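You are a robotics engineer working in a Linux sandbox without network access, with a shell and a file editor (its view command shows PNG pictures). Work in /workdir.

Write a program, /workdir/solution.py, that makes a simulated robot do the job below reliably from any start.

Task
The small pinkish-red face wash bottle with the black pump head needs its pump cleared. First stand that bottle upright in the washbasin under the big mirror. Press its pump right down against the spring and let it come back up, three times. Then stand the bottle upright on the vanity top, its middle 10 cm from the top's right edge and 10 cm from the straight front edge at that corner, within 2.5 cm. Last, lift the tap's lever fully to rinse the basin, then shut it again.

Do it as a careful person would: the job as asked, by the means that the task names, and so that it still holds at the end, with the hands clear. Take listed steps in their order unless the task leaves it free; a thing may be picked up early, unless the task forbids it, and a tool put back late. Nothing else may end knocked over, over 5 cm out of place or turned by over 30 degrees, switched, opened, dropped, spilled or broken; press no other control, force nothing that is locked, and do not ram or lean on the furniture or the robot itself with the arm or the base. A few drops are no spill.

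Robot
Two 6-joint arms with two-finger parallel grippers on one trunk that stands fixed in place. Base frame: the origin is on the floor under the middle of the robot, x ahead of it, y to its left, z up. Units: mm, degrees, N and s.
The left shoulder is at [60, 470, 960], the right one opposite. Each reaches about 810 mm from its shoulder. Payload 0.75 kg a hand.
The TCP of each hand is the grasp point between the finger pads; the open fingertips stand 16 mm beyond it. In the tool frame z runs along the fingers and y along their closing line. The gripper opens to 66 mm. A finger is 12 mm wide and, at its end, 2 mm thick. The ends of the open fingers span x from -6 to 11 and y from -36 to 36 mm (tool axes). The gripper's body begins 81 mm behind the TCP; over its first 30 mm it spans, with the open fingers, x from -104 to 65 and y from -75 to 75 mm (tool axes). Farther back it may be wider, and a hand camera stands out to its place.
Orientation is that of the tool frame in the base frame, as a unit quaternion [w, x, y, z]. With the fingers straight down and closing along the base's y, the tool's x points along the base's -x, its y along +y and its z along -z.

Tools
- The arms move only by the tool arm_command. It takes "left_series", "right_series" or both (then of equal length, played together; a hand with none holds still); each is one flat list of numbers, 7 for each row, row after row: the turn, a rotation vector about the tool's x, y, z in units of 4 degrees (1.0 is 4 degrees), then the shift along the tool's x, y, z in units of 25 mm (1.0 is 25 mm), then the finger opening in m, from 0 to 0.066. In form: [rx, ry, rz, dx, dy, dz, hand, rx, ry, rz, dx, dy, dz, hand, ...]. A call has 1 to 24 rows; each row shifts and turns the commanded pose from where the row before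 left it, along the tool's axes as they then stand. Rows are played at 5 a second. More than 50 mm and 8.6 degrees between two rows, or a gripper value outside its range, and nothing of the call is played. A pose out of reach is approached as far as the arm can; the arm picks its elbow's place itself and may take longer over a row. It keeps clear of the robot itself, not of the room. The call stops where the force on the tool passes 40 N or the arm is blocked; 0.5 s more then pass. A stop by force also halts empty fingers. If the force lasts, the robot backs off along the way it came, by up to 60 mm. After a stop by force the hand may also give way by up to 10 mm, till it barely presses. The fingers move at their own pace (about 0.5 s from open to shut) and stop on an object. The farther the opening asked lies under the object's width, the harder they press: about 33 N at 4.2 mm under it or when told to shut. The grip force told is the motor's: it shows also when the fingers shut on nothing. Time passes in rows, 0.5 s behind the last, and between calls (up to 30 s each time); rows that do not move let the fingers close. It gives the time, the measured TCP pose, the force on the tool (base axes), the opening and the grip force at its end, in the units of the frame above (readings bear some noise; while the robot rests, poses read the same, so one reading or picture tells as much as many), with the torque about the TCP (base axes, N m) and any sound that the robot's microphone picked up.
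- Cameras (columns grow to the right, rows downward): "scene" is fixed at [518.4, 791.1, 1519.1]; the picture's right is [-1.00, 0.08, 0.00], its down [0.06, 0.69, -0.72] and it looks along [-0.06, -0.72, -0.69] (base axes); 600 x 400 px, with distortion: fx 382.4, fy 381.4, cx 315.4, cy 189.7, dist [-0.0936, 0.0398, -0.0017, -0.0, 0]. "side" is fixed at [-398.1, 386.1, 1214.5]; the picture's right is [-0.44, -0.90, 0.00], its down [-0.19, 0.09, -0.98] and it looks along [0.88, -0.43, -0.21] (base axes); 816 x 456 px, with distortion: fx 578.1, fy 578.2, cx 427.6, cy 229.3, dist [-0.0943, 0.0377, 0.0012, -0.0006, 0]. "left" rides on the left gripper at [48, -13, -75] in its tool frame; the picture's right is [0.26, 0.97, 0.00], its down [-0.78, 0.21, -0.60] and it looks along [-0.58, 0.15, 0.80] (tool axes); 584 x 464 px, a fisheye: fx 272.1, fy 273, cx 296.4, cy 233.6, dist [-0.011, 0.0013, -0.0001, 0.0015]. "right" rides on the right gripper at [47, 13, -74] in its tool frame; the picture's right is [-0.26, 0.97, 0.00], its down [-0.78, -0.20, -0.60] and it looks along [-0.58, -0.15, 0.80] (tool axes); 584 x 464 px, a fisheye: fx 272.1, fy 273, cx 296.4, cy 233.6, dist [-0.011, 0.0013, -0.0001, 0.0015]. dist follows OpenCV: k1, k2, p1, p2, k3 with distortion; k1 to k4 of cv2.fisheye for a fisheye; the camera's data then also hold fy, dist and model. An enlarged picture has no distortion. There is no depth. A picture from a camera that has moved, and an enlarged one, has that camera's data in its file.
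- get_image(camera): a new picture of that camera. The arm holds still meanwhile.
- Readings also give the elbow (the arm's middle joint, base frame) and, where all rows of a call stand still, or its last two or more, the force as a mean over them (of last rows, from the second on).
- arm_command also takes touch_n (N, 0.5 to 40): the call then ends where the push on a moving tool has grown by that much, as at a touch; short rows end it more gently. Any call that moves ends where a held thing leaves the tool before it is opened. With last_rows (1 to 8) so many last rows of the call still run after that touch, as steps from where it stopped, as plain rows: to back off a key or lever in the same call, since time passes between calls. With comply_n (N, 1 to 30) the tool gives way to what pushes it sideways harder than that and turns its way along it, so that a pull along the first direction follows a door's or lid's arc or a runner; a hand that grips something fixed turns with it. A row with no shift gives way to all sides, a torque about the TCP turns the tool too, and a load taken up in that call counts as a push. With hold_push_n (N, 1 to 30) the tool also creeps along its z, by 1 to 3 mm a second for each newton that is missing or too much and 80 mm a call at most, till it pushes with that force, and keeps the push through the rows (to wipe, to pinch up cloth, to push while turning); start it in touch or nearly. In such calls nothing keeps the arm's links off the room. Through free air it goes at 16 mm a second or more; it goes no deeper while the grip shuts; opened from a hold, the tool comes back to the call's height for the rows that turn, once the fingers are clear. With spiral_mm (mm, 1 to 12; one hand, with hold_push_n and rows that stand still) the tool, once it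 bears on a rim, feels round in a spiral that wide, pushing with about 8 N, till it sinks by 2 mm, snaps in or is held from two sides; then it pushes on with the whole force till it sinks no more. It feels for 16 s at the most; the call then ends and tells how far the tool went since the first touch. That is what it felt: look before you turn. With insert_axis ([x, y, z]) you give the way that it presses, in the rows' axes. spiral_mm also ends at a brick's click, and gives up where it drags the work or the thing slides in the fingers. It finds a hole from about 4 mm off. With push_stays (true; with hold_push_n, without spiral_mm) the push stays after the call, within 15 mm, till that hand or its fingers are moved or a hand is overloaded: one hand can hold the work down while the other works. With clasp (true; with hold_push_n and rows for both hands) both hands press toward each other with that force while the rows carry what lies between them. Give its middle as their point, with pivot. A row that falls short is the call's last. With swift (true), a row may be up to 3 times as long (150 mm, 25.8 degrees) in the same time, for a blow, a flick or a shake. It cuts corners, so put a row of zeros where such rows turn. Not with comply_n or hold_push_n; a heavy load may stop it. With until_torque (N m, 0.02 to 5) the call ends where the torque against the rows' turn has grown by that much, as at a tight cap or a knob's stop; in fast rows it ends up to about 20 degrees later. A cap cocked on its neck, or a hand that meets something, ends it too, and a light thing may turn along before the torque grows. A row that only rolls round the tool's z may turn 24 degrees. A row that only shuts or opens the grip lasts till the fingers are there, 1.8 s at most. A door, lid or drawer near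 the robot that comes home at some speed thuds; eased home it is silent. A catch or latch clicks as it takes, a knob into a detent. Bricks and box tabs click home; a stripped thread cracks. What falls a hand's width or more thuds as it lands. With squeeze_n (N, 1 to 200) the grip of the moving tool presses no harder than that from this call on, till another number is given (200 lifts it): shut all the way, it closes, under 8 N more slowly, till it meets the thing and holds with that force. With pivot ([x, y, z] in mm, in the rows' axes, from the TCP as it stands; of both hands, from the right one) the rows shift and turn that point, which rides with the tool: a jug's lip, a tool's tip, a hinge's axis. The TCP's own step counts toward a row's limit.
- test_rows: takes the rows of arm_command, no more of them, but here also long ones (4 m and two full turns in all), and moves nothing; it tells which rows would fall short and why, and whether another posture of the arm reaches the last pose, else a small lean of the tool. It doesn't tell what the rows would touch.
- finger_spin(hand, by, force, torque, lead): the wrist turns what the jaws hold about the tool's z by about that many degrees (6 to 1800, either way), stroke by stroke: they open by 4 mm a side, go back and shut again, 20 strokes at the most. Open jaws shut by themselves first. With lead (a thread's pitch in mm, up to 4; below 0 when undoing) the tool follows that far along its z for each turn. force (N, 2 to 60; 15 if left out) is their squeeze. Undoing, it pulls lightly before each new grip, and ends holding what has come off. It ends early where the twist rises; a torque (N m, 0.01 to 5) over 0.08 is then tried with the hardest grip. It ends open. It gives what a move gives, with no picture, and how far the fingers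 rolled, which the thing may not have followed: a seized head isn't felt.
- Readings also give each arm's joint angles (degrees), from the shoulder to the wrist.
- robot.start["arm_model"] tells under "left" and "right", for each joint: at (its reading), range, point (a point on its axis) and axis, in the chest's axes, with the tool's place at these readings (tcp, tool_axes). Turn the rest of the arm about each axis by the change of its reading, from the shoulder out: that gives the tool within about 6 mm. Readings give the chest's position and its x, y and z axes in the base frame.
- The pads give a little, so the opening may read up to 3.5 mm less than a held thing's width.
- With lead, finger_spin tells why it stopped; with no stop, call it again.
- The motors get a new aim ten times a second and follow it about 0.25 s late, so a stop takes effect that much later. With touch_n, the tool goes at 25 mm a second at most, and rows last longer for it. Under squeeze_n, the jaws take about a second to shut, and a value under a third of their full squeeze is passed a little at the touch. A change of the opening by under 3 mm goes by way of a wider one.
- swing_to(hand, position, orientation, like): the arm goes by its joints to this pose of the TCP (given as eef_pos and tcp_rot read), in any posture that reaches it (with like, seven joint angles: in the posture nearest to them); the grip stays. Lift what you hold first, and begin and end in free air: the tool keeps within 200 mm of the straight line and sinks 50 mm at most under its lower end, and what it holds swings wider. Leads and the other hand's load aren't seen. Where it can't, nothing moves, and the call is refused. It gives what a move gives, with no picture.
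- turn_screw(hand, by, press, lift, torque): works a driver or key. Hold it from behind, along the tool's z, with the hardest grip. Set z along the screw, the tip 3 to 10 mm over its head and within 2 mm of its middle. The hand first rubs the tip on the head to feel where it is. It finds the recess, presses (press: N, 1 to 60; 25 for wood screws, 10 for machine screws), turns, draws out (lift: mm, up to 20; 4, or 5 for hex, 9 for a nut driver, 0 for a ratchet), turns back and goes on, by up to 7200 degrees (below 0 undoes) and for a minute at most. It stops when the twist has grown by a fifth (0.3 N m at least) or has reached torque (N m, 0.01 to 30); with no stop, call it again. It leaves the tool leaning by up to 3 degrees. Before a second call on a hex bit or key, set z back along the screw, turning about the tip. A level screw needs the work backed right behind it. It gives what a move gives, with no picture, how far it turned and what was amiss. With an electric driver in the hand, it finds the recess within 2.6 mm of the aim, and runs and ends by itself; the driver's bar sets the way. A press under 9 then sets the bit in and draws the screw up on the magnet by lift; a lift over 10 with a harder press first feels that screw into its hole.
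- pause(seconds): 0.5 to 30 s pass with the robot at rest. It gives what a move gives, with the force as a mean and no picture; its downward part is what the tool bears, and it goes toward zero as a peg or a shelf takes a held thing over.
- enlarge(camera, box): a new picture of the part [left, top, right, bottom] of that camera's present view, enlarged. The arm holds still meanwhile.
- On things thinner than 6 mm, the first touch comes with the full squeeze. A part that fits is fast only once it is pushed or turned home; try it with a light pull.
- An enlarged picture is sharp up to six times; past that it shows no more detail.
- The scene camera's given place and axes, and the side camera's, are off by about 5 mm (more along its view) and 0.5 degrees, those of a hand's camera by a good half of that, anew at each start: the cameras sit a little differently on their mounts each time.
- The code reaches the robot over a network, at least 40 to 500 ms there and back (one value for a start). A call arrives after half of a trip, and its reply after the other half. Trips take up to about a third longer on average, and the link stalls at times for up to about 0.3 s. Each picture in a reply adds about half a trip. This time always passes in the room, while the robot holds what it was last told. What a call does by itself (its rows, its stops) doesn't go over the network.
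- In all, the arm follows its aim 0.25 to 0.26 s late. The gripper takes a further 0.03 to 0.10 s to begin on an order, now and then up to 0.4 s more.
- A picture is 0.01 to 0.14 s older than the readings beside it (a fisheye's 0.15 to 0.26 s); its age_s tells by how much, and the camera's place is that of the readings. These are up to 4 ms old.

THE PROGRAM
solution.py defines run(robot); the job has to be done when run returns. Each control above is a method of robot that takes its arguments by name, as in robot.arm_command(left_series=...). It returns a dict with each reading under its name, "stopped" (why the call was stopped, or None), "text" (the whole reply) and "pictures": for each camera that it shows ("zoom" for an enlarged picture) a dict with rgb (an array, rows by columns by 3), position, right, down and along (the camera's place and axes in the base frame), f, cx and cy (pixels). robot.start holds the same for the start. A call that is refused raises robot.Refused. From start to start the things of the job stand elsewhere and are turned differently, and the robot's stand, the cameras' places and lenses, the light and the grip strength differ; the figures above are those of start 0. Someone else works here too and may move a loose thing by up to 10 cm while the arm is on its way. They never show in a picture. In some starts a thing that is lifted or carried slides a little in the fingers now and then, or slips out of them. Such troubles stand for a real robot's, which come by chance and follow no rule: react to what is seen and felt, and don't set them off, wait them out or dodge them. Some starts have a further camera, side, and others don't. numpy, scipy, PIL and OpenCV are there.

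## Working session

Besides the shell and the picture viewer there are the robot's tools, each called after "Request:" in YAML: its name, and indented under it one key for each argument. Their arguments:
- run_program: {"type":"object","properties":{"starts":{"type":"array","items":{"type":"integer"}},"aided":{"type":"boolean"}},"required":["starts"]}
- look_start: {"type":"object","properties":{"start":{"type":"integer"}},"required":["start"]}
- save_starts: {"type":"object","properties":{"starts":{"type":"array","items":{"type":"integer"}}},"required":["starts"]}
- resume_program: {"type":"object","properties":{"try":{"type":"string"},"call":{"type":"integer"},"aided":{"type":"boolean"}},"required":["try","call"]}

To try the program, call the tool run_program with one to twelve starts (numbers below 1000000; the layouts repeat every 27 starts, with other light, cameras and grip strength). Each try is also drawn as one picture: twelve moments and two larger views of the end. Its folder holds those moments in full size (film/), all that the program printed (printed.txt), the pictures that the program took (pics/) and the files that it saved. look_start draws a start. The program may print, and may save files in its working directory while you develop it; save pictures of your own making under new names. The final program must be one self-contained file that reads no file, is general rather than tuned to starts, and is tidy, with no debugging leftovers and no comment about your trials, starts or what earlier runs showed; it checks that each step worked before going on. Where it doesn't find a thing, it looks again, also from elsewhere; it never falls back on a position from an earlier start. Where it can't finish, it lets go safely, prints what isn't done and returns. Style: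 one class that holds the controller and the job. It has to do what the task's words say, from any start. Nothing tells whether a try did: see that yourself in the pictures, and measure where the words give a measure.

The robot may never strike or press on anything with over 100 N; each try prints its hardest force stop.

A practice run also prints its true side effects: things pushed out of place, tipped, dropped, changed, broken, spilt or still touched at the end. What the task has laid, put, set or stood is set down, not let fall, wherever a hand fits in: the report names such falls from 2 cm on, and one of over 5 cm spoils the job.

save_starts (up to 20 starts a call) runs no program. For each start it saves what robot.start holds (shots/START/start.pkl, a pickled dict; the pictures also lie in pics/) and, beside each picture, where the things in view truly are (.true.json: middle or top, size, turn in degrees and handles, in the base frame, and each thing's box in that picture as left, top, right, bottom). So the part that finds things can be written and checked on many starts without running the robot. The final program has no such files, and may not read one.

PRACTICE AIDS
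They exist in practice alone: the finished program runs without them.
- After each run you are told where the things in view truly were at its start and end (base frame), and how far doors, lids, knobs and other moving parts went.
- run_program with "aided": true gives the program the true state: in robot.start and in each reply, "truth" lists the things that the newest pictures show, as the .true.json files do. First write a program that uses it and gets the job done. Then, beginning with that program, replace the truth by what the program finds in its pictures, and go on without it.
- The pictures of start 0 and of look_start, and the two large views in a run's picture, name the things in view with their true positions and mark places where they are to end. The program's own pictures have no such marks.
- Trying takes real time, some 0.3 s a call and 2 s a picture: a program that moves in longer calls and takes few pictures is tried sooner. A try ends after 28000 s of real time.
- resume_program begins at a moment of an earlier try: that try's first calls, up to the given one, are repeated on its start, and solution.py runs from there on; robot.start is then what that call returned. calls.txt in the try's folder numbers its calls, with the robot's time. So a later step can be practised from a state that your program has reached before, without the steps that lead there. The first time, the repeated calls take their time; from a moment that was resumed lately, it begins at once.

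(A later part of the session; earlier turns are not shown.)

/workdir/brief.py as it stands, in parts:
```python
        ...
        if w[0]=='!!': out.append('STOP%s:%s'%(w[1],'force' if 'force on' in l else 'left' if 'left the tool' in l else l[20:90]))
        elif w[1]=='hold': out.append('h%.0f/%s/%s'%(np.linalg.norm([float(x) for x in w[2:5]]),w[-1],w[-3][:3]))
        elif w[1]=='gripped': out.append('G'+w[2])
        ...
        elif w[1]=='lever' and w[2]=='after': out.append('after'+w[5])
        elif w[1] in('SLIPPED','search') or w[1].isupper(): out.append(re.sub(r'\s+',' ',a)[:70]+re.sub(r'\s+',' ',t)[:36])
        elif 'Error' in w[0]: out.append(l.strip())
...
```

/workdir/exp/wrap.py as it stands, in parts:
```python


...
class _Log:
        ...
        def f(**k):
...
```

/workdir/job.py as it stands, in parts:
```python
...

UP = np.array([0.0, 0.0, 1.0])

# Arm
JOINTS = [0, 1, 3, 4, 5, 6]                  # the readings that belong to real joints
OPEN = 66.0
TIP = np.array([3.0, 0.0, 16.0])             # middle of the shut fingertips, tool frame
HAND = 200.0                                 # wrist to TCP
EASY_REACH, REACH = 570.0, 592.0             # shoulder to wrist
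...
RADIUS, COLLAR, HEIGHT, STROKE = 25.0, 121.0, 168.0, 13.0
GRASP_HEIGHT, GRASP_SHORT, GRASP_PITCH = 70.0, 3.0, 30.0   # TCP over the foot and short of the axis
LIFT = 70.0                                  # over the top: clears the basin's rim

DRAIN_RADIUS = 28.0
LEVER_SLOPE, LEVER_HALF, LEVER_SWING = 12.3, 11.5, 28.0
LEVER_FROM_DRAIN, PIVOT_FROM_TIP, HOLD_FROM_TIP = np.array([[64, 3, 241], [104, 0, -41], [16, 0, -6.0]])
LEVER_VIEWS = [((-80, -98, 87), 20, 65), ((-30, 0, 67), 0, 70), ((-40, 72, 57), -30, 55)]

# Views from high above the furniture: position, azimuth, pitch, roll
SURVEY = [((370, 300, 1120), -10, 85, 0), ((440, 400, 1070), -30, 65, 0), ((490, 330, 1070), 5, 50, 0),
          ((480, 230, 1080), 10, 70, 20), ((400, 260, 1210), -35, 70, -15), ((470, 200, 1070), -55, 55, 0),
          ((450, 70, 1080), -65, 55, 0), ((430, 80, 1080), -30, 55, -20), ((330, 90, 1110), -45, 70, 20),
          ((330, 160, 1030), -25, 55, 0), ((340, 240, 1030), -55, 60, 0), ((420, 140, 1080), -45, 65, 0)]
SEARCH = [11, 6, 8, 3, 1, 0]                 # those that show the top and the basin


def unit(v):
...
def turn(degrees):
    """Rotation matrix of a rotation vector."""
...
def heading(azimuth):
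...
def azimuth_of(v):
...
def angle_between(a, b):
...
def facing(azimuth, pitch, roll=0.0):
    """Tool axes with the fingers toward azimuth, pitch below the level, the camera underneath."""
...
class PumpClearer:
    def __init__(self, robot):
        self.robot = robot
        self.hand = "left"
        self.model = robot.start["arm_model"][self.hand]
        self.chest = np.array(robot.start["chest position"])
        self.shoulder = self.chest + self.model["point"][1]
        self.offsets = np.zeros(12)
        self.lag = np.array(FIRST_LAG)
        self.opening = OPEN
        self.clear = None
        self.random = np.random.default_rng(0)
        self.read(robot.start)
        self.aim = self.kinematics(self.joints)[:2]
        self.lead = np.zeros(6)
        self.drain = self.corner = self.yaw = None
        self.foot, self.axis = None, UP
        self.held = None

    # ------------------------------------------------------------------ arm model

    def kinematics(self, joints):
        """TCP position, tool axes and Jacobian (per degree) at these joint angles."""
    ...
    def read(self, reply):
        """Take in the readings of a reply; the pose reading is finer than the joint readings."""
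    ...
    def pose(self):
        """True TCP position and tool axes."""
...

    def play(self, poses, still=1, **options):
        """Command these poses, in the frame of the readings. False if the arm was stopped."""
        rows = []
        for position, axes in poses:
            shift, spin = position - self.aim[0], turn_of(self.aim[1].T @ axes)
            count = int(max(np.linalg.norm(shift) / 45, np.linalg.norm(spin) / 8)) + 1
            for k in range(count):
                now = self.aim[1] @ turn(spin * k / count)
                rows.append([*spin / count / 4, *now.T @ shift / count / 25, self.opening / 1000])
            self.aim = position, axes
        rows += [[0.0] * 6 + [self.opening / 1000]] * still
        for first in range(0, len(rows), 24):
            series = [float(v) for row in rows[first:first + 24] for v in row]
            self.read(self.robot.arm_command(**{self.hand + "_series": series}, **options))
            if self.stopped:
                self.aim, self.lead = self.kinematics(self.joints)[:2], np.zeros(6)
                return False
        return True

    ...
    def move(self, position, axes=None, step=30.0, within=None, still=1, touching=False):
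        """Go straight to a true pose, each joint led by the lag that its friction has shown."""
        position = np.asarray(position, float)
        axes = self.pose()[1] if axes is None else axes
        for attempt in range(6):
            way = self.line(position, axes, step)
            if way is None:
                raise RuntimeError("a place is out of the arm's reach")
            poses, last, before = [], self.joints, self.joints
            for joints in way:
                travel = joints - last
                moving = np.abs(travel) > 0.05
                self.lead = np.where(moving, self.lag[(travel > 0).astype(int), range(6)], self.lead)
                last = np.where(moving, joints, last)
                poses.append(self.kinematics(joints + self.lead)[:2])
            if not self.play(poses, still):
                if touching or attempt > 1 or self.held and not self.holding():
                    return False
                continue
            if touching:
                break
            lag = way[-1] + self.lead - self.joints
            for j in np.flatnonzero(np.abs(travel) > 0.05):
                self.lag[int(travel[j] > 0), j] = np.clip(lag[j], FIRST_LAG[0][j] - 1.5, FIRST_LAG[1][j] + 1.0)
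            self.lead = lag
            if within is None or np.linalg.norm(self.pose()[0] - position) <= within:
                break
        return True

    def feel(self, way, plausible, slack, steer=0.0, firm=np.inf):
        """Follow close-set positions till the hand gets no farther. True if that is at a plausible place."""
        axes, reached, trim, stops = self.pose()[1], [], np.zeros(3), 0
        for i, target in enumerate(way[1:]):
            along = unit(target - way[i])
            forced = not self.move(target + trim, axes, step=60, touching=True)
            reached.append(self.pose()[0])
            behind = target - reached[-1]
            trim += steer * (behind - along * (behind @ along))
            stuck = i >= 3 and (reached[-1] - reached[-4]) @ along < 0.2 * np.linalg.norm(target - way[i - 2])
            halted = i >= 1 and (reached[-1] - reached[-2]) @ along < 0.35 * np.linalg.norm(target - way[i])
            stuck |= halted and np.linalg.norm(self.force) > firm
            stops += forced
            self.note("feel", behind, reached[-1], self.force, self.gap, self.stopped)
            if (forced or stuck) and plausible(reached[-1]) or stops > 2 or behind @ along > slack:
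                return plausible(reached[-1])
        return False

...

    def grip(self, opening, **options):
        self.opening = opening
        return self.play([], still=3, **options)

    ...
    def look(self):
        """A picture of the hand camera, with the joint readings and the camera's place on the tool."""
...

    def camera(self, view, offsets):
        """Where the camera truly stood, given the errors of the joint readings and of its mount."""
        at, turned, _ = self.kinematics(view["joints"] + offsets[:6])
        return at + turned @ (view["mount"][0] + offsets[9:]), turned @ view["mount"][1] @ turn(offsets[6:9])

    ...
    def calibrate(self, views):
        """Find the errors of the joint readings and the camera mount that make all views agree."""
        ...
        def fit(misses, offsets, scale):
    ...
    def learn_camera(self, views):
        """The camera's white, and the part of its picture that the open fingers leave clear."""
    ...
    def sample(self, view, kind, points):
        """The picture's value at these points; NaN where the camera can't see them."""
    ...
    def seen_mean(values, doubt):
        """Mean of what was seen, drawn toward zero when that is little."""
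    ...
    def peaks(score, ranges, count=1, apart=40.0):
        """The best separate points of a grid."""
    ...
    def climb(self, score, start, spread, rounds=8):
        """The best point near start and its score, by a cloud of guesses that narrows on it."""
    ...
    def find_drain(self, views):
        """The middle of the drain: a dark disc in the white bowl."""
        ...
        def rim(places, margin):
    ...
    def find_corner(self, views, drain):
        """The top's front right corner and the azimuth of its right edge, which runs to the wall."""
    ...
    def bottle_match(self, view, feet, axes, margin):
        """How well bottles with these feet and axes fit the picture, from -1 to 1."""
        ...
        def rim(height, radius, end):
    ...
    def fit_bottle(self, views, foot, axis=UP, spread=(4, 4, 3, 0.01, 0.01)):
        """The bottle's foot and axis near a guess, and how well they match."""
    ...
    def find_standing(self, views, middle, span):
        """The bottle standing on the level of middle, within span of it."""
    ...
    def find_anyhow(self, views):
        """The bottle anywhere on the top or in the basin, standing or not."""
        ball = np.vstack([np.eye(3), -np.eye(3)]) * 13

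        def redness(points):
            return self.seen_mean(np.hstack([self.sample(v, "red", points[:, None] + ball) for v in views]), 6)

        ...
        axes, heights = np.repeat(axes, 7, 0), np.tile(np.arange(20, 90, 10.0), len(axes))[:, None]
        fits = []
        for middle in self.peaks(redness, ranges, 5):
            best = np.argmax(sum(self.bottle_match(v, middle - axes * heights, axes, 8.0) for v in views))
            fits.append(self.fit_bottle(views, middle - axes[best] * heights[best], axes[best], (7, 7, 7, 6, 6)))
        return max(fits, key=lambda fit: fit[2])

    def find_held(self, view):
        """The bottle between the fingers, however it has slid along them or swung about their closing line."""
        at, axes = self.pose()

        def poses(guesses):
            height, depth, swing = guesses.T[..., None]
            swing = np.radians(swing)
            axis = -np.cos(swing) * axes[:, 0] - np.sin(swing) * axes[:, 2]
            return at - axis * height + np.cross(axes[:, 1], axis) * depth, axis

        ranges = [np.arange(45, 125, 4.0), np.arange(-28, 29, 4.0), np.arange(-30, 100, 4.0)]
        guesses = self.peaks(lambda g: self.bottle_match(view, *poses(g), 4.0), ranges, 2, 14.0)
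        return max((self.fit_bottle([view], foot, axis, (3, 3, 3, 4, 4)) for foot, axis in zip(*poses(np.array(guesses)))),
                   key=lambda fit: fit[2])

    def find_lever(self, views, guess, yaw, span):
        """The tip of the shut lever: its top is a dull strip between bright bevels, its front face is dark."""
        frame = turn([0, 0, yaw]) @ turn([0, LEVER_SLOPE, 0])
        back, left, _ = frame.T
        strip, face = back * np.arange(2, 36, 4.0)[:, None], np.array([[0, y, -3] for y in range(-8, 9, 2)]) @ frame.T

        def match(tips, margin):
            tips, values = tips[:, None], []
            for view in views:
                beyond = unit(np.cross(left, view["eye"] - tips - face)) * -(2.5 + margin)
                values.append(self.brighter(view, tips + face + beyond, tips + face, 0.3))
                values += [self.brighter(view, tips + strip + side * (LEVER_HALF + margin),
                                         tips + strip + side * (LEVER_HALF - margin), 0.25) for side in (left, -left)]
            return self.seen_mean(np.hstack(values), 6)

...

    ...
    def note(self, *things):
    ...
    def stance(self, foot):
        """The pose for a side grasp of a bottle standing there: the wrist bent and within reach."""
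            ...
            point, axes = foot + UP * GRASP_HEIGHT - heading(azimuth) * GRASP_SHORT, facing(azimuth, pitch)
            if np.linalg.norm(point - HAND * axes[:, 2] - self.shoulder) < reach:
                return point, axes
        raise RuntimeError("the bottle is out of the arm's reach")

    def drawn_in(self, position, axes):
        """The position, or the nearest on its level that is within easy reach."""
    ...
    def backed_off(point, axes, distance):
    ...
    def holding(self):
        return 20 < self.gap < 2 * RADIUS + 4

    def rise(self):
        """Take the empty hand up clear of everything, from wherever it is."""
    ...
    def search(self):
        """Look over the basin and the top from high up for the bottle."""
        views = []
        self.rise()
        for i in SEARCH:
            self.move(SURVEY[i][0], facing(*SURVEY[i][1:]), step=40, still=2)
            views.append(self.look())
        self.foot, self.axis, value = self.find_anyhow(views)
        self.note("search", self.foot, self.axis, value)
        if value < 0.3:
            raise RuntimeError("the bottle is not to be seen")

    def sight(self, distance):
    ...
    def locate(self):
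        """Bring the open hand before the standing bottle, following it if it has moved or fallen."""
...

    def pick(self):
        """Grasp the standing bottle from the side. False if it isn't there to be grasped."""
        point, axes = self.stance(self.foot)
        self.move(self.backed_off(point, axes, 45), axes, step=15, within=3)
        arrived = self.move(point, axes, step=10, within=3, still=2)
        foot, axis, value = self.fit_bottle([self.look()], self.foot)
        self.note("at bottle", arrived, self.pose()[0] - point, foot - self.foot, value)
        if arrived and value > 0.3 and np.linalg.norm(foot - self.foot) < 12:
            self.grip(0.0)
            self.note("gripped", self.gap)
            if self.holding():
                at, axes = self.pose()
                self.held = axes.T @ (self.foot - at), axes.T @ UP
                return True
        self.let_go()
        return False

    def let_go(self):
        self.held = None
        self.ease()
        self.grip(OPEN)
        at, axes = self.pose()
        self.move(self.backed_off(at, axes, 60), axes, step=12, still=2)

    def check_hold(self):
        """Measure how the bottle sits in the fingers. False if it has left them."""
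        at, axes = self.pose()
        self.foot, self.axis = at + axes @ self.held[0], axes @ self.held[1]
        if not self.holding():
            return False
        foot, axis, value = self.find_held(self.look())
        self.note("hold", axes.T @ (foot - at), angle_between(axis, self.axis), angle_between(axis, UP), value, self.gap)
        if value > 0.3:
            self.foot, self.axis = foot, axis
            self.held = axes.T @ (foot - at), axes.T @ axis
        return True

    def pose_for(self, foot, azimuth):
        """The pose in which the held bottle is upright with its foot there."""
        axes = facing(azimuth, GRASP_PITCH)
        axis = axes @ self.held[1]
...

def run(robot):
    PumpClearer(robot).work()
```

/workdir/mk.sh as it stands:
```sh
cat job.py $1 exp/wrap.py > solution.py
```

View /workdir/start0/pics/000_scene.png

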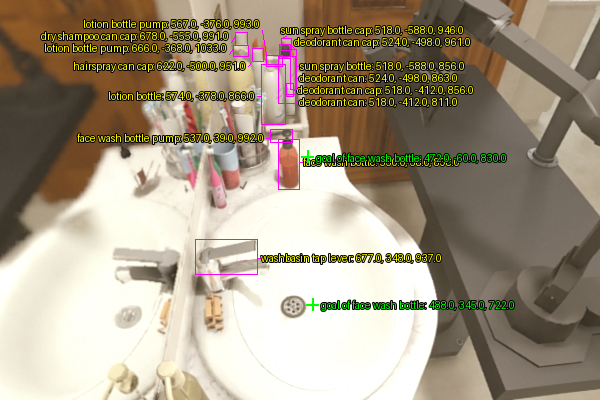

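View /workdir/start0/pics/000_side.png

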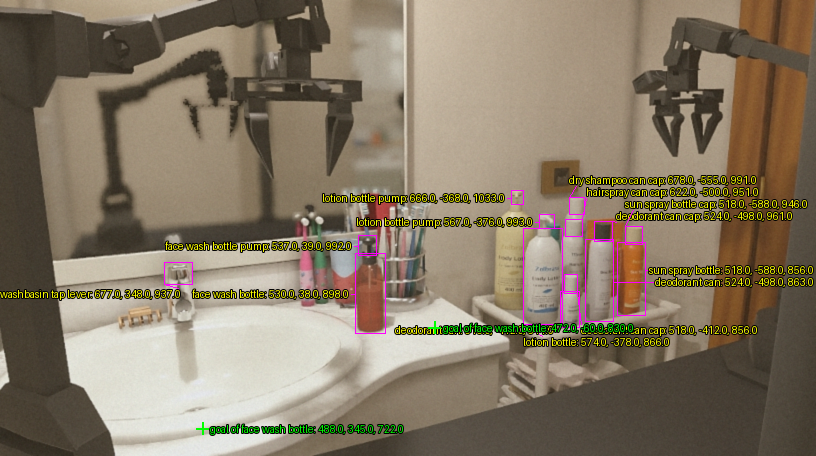

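```bash
cd /workdir && cp job.py exp/job_v1.py && python3 - <<'E'
s=open('job.py').read()
def rep(a,b):
    global s
    assert s.count(a)==1,(s.count(a),a)
    s=s.replace(a,b)
def between(a,b,new):
    global s
    i=s.index(a); k=s.index(b,i); s=s[:i]+new+s[k:]

rep('''UP = np.array([0.0, 0.0, 1.0])
''','''UP = np.array([0.0, 0.0, 1.0])
CLOSING = np.array([0.0, 1.0, 0.0])          # the fingers' closing line, tool frame
''')
rep('''        self.held = None

    # ------------------------------------------------------------------ arm model''','''        self.hold = None

    # ------------------------------------------------------------------ arm model''')
rep("attempt > 1 or self.held and not self.holding()","attempt > 1 or self.hold is not None and not self.holding()")
rep("poses, last, before = [], self.joints, self.joints","poses, last = [], self.joints")

between("    def feel(","    def grip(",'''    def feel(self, way, progress, least, most, slack, steer=0.0, firm=np.inf):
        """Follow close-set positions till the hand gets no farther. True if its progress is then in range."""
        axes, reached, trim, stops = self.pose()[1], [], np.zeros(3), 0
        for i, target in enumerate(way[1:]):
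            along = unit(target - way[i])
            forced = not self.move(target + trim, axes, step=60, touching=True)
            reached.append(self.pose()[0])
            behind, made = target - reached[-1], progress(reached[-1])
            trim += steer * (behind - along * (behind @ along))
            stuck = i >= 3 and (reached[-1] - reached[-4]) @ along < 0.2 * np.linalg.norm(target - way[i - 2])
            slow = i >= 1 and (reached[-1] - reached[-2]) @ along < 0.35 * np.linalg.norm(target - way[i])
            halted = forced or stuck or slow and np.linalg.norm(self.force) > firm
            stops += forced
            self.note("feel", behind, reached[-1], self.force, self.gap, self.stopped)
            if halted and made > least or made > most or stops > 2 or behind @ along > slack:
                return least < made < most
        return False

    def ease(self, down=0.0):
        """Take the push off whatever the hand touches, but for so many mm downward."""
        position, axes, _ = self.kinematics(self.joints)
        self.lead = np.zeros(6)
        self.play([(position - UP * down, axes)])

''')
rep('''    def grip(self, opening, **options):
        self.opening = opening
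        return self.play([], still=3, **options)''','''    def grip(self, opening):
        self.opening = opening
        self.play([], still=3)''')
rep("def play(self, poses, still=1, **options):","def play(self, poses, still=1):")
rep('''series}, **options))''','''series}))''')

between("        fits = []\n        for middle in self.peaks(redness","    def find_lever(",'''        fits = []
        for middle in self.peaks(lambda points: redness(points, views), ranges, 5):
            seeing = sorted(views, key=lambda view: -redness(middle[None], [view])[0])[:3]
            best = np.argmax(sum(self.bottle_match(v, middle - axes * heights, axes, 8.0) for v in seeing))
            fits.append(self.fit_bottle(seeing, middle - axes[best] * heights[best], axes[best], (7, 7, 7, 6, 6)))
        return max(fits, key=lambda fit: fit[2])

    @staticmethod
    def seat(holds):
        """Foot and axis in the tool frame of a bottle held at this height, depth, swing, side shift and lean."""
        height, depth, swing, aside, lean = np.transpose(holds)[..., None]
        swing, lean = np.radians(swing), np.radians(lean)
        axis = unit(np.concatenate([-np.cos(swing), lean, -np.sin(swing)], -1))
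        return np.cross(CLOSING, axis) * depth + CLOSING * aside - axis * height, axis

    def find_held(self, view):
        """The hold on the bottle, however it has slid or swung; the last one where the picture leaves doubt."""
        at, axes = self.pose()

        def match(holds, margin):
            feet, ups = self.seat(holds)
            change = np.minimum(0.002 * np.abs(holds - self.hold)[:, 1:3].sum(1), 0.035)
            askew = 0.001 * np.square(holds[:, 3:]).sum(1)
            return self.bottle_match(view, at + feet @ axes.T, ups @ axes.T, margin) - change - askew

        ranges = [np.arange(45, 160, 4.0), np.arange(-20, 25, 4.0), np.arange(-30, 100, 4.0), [0.0], [0.0]]
        fits = []
        for hold in [self.hold] + self.peaks(lambda holds: match(holds, 4.0), ranges, 3, 14.0):
            for margin, part in ((3.0, 1.0), (1.5, 0.5), (0.8, 0.25)):
                hold, value = self.climb(lambda holds: match(holds, margin), hold, np.multiply([3, 3, 4, 1, 1], part))
            fits.append((hold, value))
        return max(fits, key=lambda fit: fit[1])

''')
rep('''        def redness(points):
            return self.seen_mean(np.hstack([self.sample(v, "red", points[:, None] + ball) for v in views]), 6)''','''        def redness(points, among):
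            return self.seen_mean(np.hstack([self.sample(v, "red", points[:, None] + ball) for v in among]), 6)''')
rep("return 20 < self.gap < 2 * RADIUS + 4","return 3 < self.gap < 2 * RADIUS + 4")
rep('''            if np.linalg.norm(point - HAND * axes[:, 2] - self.shoulder) < reach:
                return point, axes
        raise RuntimeError("the bottle is out of the arm's reach")
''','''            if self.stretch(point, axes) < reach:
                return point, axes
        raise RuntimeError("the bottle is out of the arm's reach")

    def stretch(self, position, axes):
        """How far the wrist is from the shoulder in this pose."""
        return np.linalg.norm(position - HAND * axes[:, 2] - self.shoulder)
''')

between("    def pick(self):","def run(robot):",'''    def pick(self):
        """Grasp the standing bottle from the side. False if it isn't there to be grasped."""
        point, axes = self.stance(self.foot)
        self.move(self.backed_off(point, axes, 45), axes, step=15, within=3)
        arrived = self.move(point, axes, step=10, within=3, still=2)
        foot, _, value = self.fit_bottle([self.look()], self.foot)
        self.note("at bottle", arrived, self.pose()[0] - point, foot - self.foot, value)
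        if arrived and value > 0.25 and np.linalg.norm(foot - self.foot) < 12 and self.clasp():
            return True
        self.let_go()
        return False

    def clasp(self):
        """Shut the fingers on the bottle's body. False if they meet something else or nothing."""
        self.grip(0.0)
        self.note("gripped", self.gap)
        if abs(self.gap - 2 * RADIUS + 2) > 6:
            return False
        at, axes = self.pose()
        foot, axis = (self.foot - at) @ axes, self.axis @ axes
        swing = np.degrees(np.arctan2(-axis[2], -axis[0]))
        self.hold = np.array([-foot @ axis, foot @ np.cross(CLOSING, axis), swing, 0.0, 0.0])
        return True

    def let_go(self):
        self.hold = None
        self.ease()
        self.grip(OPEN)
        at, axes = self.pose()
        self.move(self.backed_off(at, axes, 60), axes, step=12, still=2)

    def check_hold(self):
        """Measure how the bottle sits in the fingers. False if it has left them."""
        if not self.holding():
            return False
        hold, value = self.find_held(self.look())
        if value > 0.28:
            self.hold = hold
        (at, axes), (foot, axis) = self.pose(), self.seat(self.hold)
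        self.foot, self.axis = at + axes @ foot, axes @ axis
        self.note("hold", hold, angle_between(self.axis, UP), value, self.gap)
        return True

    def pose_for(self, foot, azimuth):
        """The pose in which the held bottle is upright with its foot there."""
        axes, (held_foot, held_axis) = facing(azimuth, self.hold[2]), self.seat(self.hold)
        axis = axes @ held_axis
        axes = turn(unit(np.cross(axis, UP)) * angle_between(axis, UP)) @ axes
        return foot - axes @ held_foot, axes

    def azimuth_at(self, place):
        return azimuth_of(self.stance(place)[1][:, 2])

    def suits(self, place):
        """Whether the bottle can be stood there as it is held: in reach, and the hand above the basin's rim."""
        flat = self.hold[2] < BASIN_PITCH and place[2] < self.corner[2] - 30
        return not flat and self.stretch(*self.pose_for(place, self.azimuth_at(place))) < REACH

    def carry(self, place):
        """Carry the held bottle low over the furniture to place and set it down. False if it slips out.

        With a hold that doesn't suit place, the bottle goes to a free spot of the top, to be taken anew.
        """
        height = self.corner[2] + LIFT
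        for _ in range(10):
            place = place if self.suits(place) else self.on_top(*STOPOVER)
            apart, over = np.linalg.norm((self.foot - place)[:2]), self.foot[2] - place[2]
            if apart > 45 and self.foot[2] < height - 20:
                position, axes = self.pose_for(np.r_[self.foot[:2], height], azimuth_of(self.pose()[1][:, 2]))
            elif apart > 45:
                position, axes = self.pose_for(np.r_[place[:2], height], self.azimuth_at(place))
            elif not 10 < over < 40 or angle_between(self.axis, UP) > 7:
                position, axes = self.pose_for(place + UP * 25, self.azimuth_at(place))
            else:
                self.set_down(place)
                return True
            self.move(self.drawn_in(position, axes), axes, step=20, within=6, still=2)
            self.note("carry", self.pose()[0] - position, self.force, self.stopped)
            if not self.check_hold():
                return False
        raise RuntimeError("the bottle would not be carried")

    def set_down(self, place):
        """Lower the bottle till it stands, and let go. Held by its pump, it is not pushed down."""
        position, axes = self.pose_for(place, azimuth_of(self.pose()[1][:, 2]))
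        self.move(position + UP * 14, axes, step=8)
        way = position + np.arange(14, -45 if self.gap > 15 else -4, -2.5)[:, None] * UP
        stands = self.feel(way, lambda at: position[2] - at[2], -20, 20, slack=25, steer=0.5)
        at, axes = self.pose()
        self.foot, self.axis = at + axes @ self.seat(self.hold)[0], UP
        self.note("set down", stands, self.foot - place)
        self.let_go()

    def stand_at(self, place, tolerance):
        """Stand the bottle upright at place and see that it stands there."""
        for _ in range(8):
            self.locate()
            if np.linalg.norm((self.foot - place)[:2]) < tolerance:
                return
            if self.pick() and not self.carry(place):
                self.note("SLIPPED", self.foot, self.stopped)
                self.let_go()
                self.foot = None
        raise RuntimeError("the bottle would not stand at its place")

    # ------------------------------------------------------------------ the pump

    def aim_at_pump(self, axes):
        """From before the bottle, go over it. The TCP's place at the touch; None if the bottle isn't there."""
        views = [self.look()]
        self.rise()
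        arrived = self.move(self.foot + UP * (HEIGHT + 60), axes, still=2)
        views.append(self.look())
        foot, axis, value = self.fit_bottle(views, self.foot, spread=(3, 3, 2, 1, 1))
        self.note("pump", foot, angle_between(axis, UP), value)
        return foot + axis * HEIGHT - axes @ TIP if arrived and value > 0.4 else None

    def press(self, touch, axes):
        """Press the pump with the shut fingertips and let it come back. True if it went right down."""
        self.move(touch + UP * 20, axes, step=15, within=2)
        self.move(touch + UP * 8, axes, step=8, within=1.5)
        way = touch + np.arange(8, -STROKE - 45, -3.5)[:, None] * UP
        down = self.feel(way, lambda at: touch[2] - at[2], STROKE - 4.5, STROKE + 7, slack=36, steer=0.7)
        self.note("pressed", down, self.pose()[0] - touch)
        self.move(touch + UP * 30, axes, step=8, within=8)
        return down

    # ------------------------------------------------------------------ the tap

    def sight_lever(self, views):
        """Look at the tap from these places. The tip of its lever; None unless that is seen, and shut."""
        room = turn([0, 0, self.yaw])
        guess, pictures = self.drain + room @ LEVER_FROM_DRAIN, []
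        self.rise()
        for shift, azimuth, pitch in views:
            self.move(guess + room @ shift, facing(azimuth + self.yaw, pitch), still=2)
            pictures.append(self.look())
        tip, value = self.find_lever(pictures, guess, self.yaw, 25)
        self.note("lever", tip, tip - guess, value)
        return tip if value > 0.4 else None

    def swing_lever(self, pivot, start, angles, least, most, **limits):
        """Take the hand about the lever's pivot by these angles from start. True if it meets a stop in range."""
        axis, arm, sense = heading(self.yaw + 90), start - pivot, np.sign(angles[-1] - angles[0])

        def angle(at):
            return sense * np.degrees(np.arctan2(np.cross(arm, at - pivot) @ axis, arm @ (at - pivot)))

        met = self.feel(np.array([pivot + turn(axis * a) @ arm for a in angles]), angle, least, most, **limits)
        self.note("lever", "up" if sense > 0 else "down", met, sense * angle(self.pose()[0]))
        return met, sense * angle(self.pose()[0])

    def work_lever(self, tip):
        """Pinch the shut lever, lift it, let the water run and push it home. True if it went fully up."""
        room, axes, lifted = turn([0, 0, self.yaw]), facing(self.yaw, LEVER_PITCH), False
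        pivot, hold = tip + room @ PIVOT_FROM_TIP, tip + room @ HOLD_FROM_TIP
        if self.move(hold - axes[:, 2] * 50, axes, within=3) and self.move(hold, axes, step=10, within=2.5):
            self.grip(0.0)
        start = self.pose()[0]
        self.note("lever held", self.gap, start - hold)
        if abs(self.gap - 2 * LEVER_HALF) < 6:
            lifted, top = self.swing_lever(pivot, start, np.r_[0:20:4, 20:50:1.0], LEVER_SWING - 6, LEVER_SWING + 6,
                                           slack=30, firm=30)
            lifted = lifted and self.gap > LEVER_HALF
            self.ease()
            if self.gap > LEVER_HALF:
                self.robot.pause(seconds=RINSE_SECONDS)
                self.swing_lever(pivot, start, np.r_[top:4:-4, 4:-35:-1.5], -3, 10, slack=40)
                self.ease(down=4)
        self.grip(OPEN)
        self.move(self.pose()[0] - axes[:, 2] * 60, axes, step=12)
        return lifted

    def push_lever_shut(self, tip):
        """Push the lever home with the shut fingertips from above, wherever it stands."""
        room, axes = turn([0, 0, self.yaw]), facing(self.yaw, LEVER_PITCH + 20)
        pivot = tip + room @ PIVOT_FROM_TIP
        start = tip + room @ turn([0, LEVER_SLOPE, 0]) @ [14, 0, 0] - axes @ TIP
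        above = pivot + turn(room[:, 1] * (LEVER_SWING + 8)) @ (start - pivot)
        self.move(above - heading(self.yaw) * 70 + UP * 15, axes)
        self.grip(0.0)
        self.move(above, axes, step=10, within=3)
        self.swing_lever(pivot, start, np.r_[LEVER_SWING + 8:4:-3, 4:-35:-1.5], -3, 8, slack=40)
        self.move(start - heading(self.yaw) * 30 + UP * 60, axes, step=10)
        self.grip(OPEN)

    def see_lever_shut(self, tip):
        """Look that the lever is back where it was when shut, and push it there if it isn't."""
        for _ in range(3):
            now = self.sight_lever(LEVER_VIEWS)
            if now is not None:
                self.note("lever after", now - tip)
            if now is not None and now[2] - tip[2] < 2.0:
                return
            self.push_lever_shut(tip)
        raise RuntimeError("the tap is not seen to be shut")

    # ------------------------------------------------------------------ the job

    def on_top(self, from_front, from_right):
        return self.corner + heading(self.yaw) * from_front + heading(self.yaw + 90) * from_right

    def survey(self):
        """Look over the furniture, calibrate on the views and find the basin, the corner and the bottle."""
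        for shift in SURVEY_SHIFTS:
            views = [self.look_from(np.add(position, shift), facing(*angles)) for position, *angles in SURVEY]
            self.learn_camera(views)
            if not self.calibrate(views):
                continue
            self.drain, drain_match = self.find_drain(views)
            self.corner, self.yaw, corner_match = self.find_corner(views, self.drain)
            self.note("drain", self.drain, drain_match)
            self.note("corner", self.corner, self.yaw, corner_match)
            if min(drain_match, corner_match) > 0.45:
                foot, _, value = self.find_standing(views[5:], self.on_top(170, 190), 170)
                self.note("bottle", foot, value)
                self.foot = foot if value > 0.35 else None
                return
        raise RuntimeError("the basin and the top's corner are not to be seen")

    def into_basin(self):
        self.stand_at(self.drain - heading(self.yaw) * (DRAIN_RADIUS + RADIUS), 20)

    def clear_pump(self):
        axes, presses = facing(-60, 90), 0
        for _ in range(4):
            touch = self.aim_at_pump(axes)
            if touch is not None:
                self.grip(0.0)
                while presses < PRESSES and self.press(touch, axes):
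                    presses += 1
                self.move(touch + UP * 60, axes)
                self.grip(OPEN)
            point, side_axes = self.stance(self.foot)
            self.move(self.backed_off(point, side_axes, 130) + UP * 50, side_axes)
            if presses == PRESSES:
                return
            self.into_basin()
        raise RuntimeError(f"the pump went right down only {presses} times")

    def onto_top(self):
        self.stand_at(self.on_top(*GOAL), 10)

    def rinse(self):
        for views in (LEVER_VIEWS, OTHER_LEVER_VIEWS) * 2:
            tip = self.sight_lever(views)
            if tip is not None:
                lifted = self.work_lever(tip)
                self.see_lever_shut(tip)
                if lifted:
                    return
        raise RuntimeError("the tap's lever was not found or would not lift")

    def withdraw(self):
        """Put down what the hand still holds and take the hand clear."""
        if self.hold is not None and self.holding():
            at, _ = self.pose()
            way = at - np.arange(0, self.foot[2] - self.drain[2] + 40, 5.0)[:, None] * UP
            self.feel(way, lambda now: at[2] - now[2], 0, np.inf, slack=25)
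            self.let_go()
        self.ease()
        self.grip(OPEN)
        if self.corner is not None:
            self.rise()
        self.move(SURVEY[0][0], facing(*SURVEY[0][1:]))

    def work(self):
        steps = [(self.survey, "look over the furniture"), (self.into_basin, "stand the bottle in the basin"),
                 (self.clear_pump, "press its pump three times"), (self.onto_top, "stand it on the vanity top"),
                 (self.rinse, "rinse the basin and shut the tap")]
        troubles = (RuntimeError, np.linalg.LinAlgError, self.robot.Refused)
        for i, (step, _) in enumerate(steps):
            try:
                step()
            except troubles as trouble:
                print(f"Not done: {'; '.join(name for _, name in steps[i:])} ({trouble}).")
                break
        try:
            self.withdraw()
        except troubles as trouble:
            print(f"Not done: take the hand clear ({trouble}).")


''')
rep('''    def camera(self, view, offsets):''','''    def look_from(self, position, axes):
        self.move(position, axes, step=40, still=2)
        return self.look()

    def camera(self, view, offsets):''')
rep('''        views = []
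        self.rise()
        for i in SEARCH:
            self.move(SURVEY[i][0], facing(*SURVEY[i][1:]), step=40, still=2)
            views.append(self.look())
        self.foot, self.axis, value = self.find_anyhow(views)
        self.note("search", self.foot, self.axis, value)
        if value < 0.3:
            raise RuntimeError("the bottle is not to be seen")
''','''        self.rise()
        for shift in SURVEY_SHIFTS:
            views = [self.look_from(np.add(SURVEY[i][0], shift), facing(*SURVEY[i][1:])) for i in SEARCH]
            self.foot, self.axis, value = self.find_anyhow(views)
            self.note("search", self.foot, self.axis, value)
            if value > 0.4:
                return
        raise RuntimeError("the bottle is not to be seen")
''')
rep('''        for shift, azimuth, pitch in views:
            self.move(guess + room @ shift, facing(azimuth + self.yaw, pitch), still=2)
            pictures.append(self.look())
''','''        pictures = [self.look_from(guess + room @ shift, facing(azimuth + self.yaw, pitch)) for shift, azimuth, pitch in views]
''')
rep("guess, pictures = self.drain + room @ LEVER_FROM_DRAIN, []","guess = self.drain + room @ LEVER_FROM_DRAIN")
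rep('''LIFT = 70.0                                  # over the top: clears the basin's rim
''','''BASIN_PITCH = 23.0                           # a flatter hand would meet the basin's rim
LIFT = 70.0                                  # over the top: clears the basin's rim
PRESSES = 3
GOAL, STOPOVER = (100, 100), (80, 170)       # from the top's front edge and from its right edge
''')
rep('''LEVER_SLOPE, LEVER_HALF, LEVER_SWING = 12.3, 11.5, 28.0
''','''LEVER_SLOPE, LEVER_HALF, LEVER_SWING, LEVER_PITCH = 12.3, 11.5, 28.0, 40.0
''')
rep('''((-40, 72, 57), -30, 55)]
''','''((-40, 72, 57), -30, 55)]
OTHER_LEVER_VIEWS = [((-60, -55, 75), 10, 65), ((-60, 10, 50), -5, 55), ((-55, 50, 80), -20, 65)]
RINSE_SECONDS = 4
''')
rep('''SEARCH = [11, 6, 8, 3, 1, 0]                 # those that show the top and the basin
''','''SEARCH = [11, 6, 8, 3, 1, 0]                 # those that show the top and the basin
SURVEY_SHIFTS = [(0, 0, 0), (-25, 20, 25), (-10, -25, 40)]   # for looking again
''')
open('job.py','w').write(s)
b=open('brief.py').read()
b=b.replace("out.append('h%.0f/%s/%s'%(np.linalg.norm([float(x) for x in w[2:5]]),w[-1],w[-3][:3]))","out.append('h%.0f/%.0f/%.0f(t%s)'%(float(w[2]),float(w[4]),float(w[-3]),tilt))")
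b=b.replace("elif w[1] in('SLIPPED'","elif w[1]=='Not': out.append(l.strip())\n        elif w[1] in('SLIPPED'")
open('brief.py','w').write(b)
E
python3 -m pyflakes job.py 2>/dev/null; ./mk.sh; cat t12.py
```

```text
from dev import *
PumpClearer.note=lambda *a:None
import job
for run in sorted(glob.glob('runs/008_*')):
    j,views,L=calibrated(run); j.drain,_=j.find_drain(views[:12]); j.corner,j.yaw,_=j.find_corner(views[:12],j.drain)
    t=time.time(); f,a,val=j.find_anyhow([views[i] for i in job.SEARCH]); t=time.time()-t
    f2,a2,v2=j.find_standing(views[5:12], j.corner + [170, 190, 0], 170)
    print(run,f,angle_between(a,UP).round(1),round(val,2),round(t,1),f2,round(v2,2),[round(j.find_standing([views[i]],f2,22)[2],2) for i in (12,13)])
```

```bash
cd /workdir && export OMP_NUM_THREADS=1 OPENBLAS_NUM_THREADS=1; sed -i "s#runs/008_\*#runs/010_start1[4-9]#" t12.py && python3 t12.py
```

```text
runs/010_start14 [532.4   9.4 821.7] 1.0 0.51 5.2 [533.4   8.8 822.1] 0.58 [np.float64(0.68), np.float64(0.69)]
runs/010_start15 [527.3  13.2 823.5] 0.7 0.49 6.0 [526.9  13.2 824.3] 0.5 [np.float64(0.58), np.float64(0.6)]
runs/010_start16 [518.6 -92.9 821.9] 2.2 0.59 4.8 [517.8 -90.1 825.7] 0.52 [np.float64(0.66), np.float64(0.68)]
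runs/010_start17 [752.7  11.4 796.3] 52.6 0.52 4.6 [542.2   0.8 826.4] 0.57 [np.float64(0.61), np.float64(0.65)]
runs/010_start18 [748.7  38.  805.1] 52.9 0.48 4.3 [546.6  22.4 829.7] 0.52 [np.float64(0.58), np.float64(0.6)]
runs/010_start19 [539.5 -37.6 825.7] 0.5 0.58 3.9 [542.  -40.6 822.9] 0.58 [np.float64(0.6), np.float64(0.63)]
```

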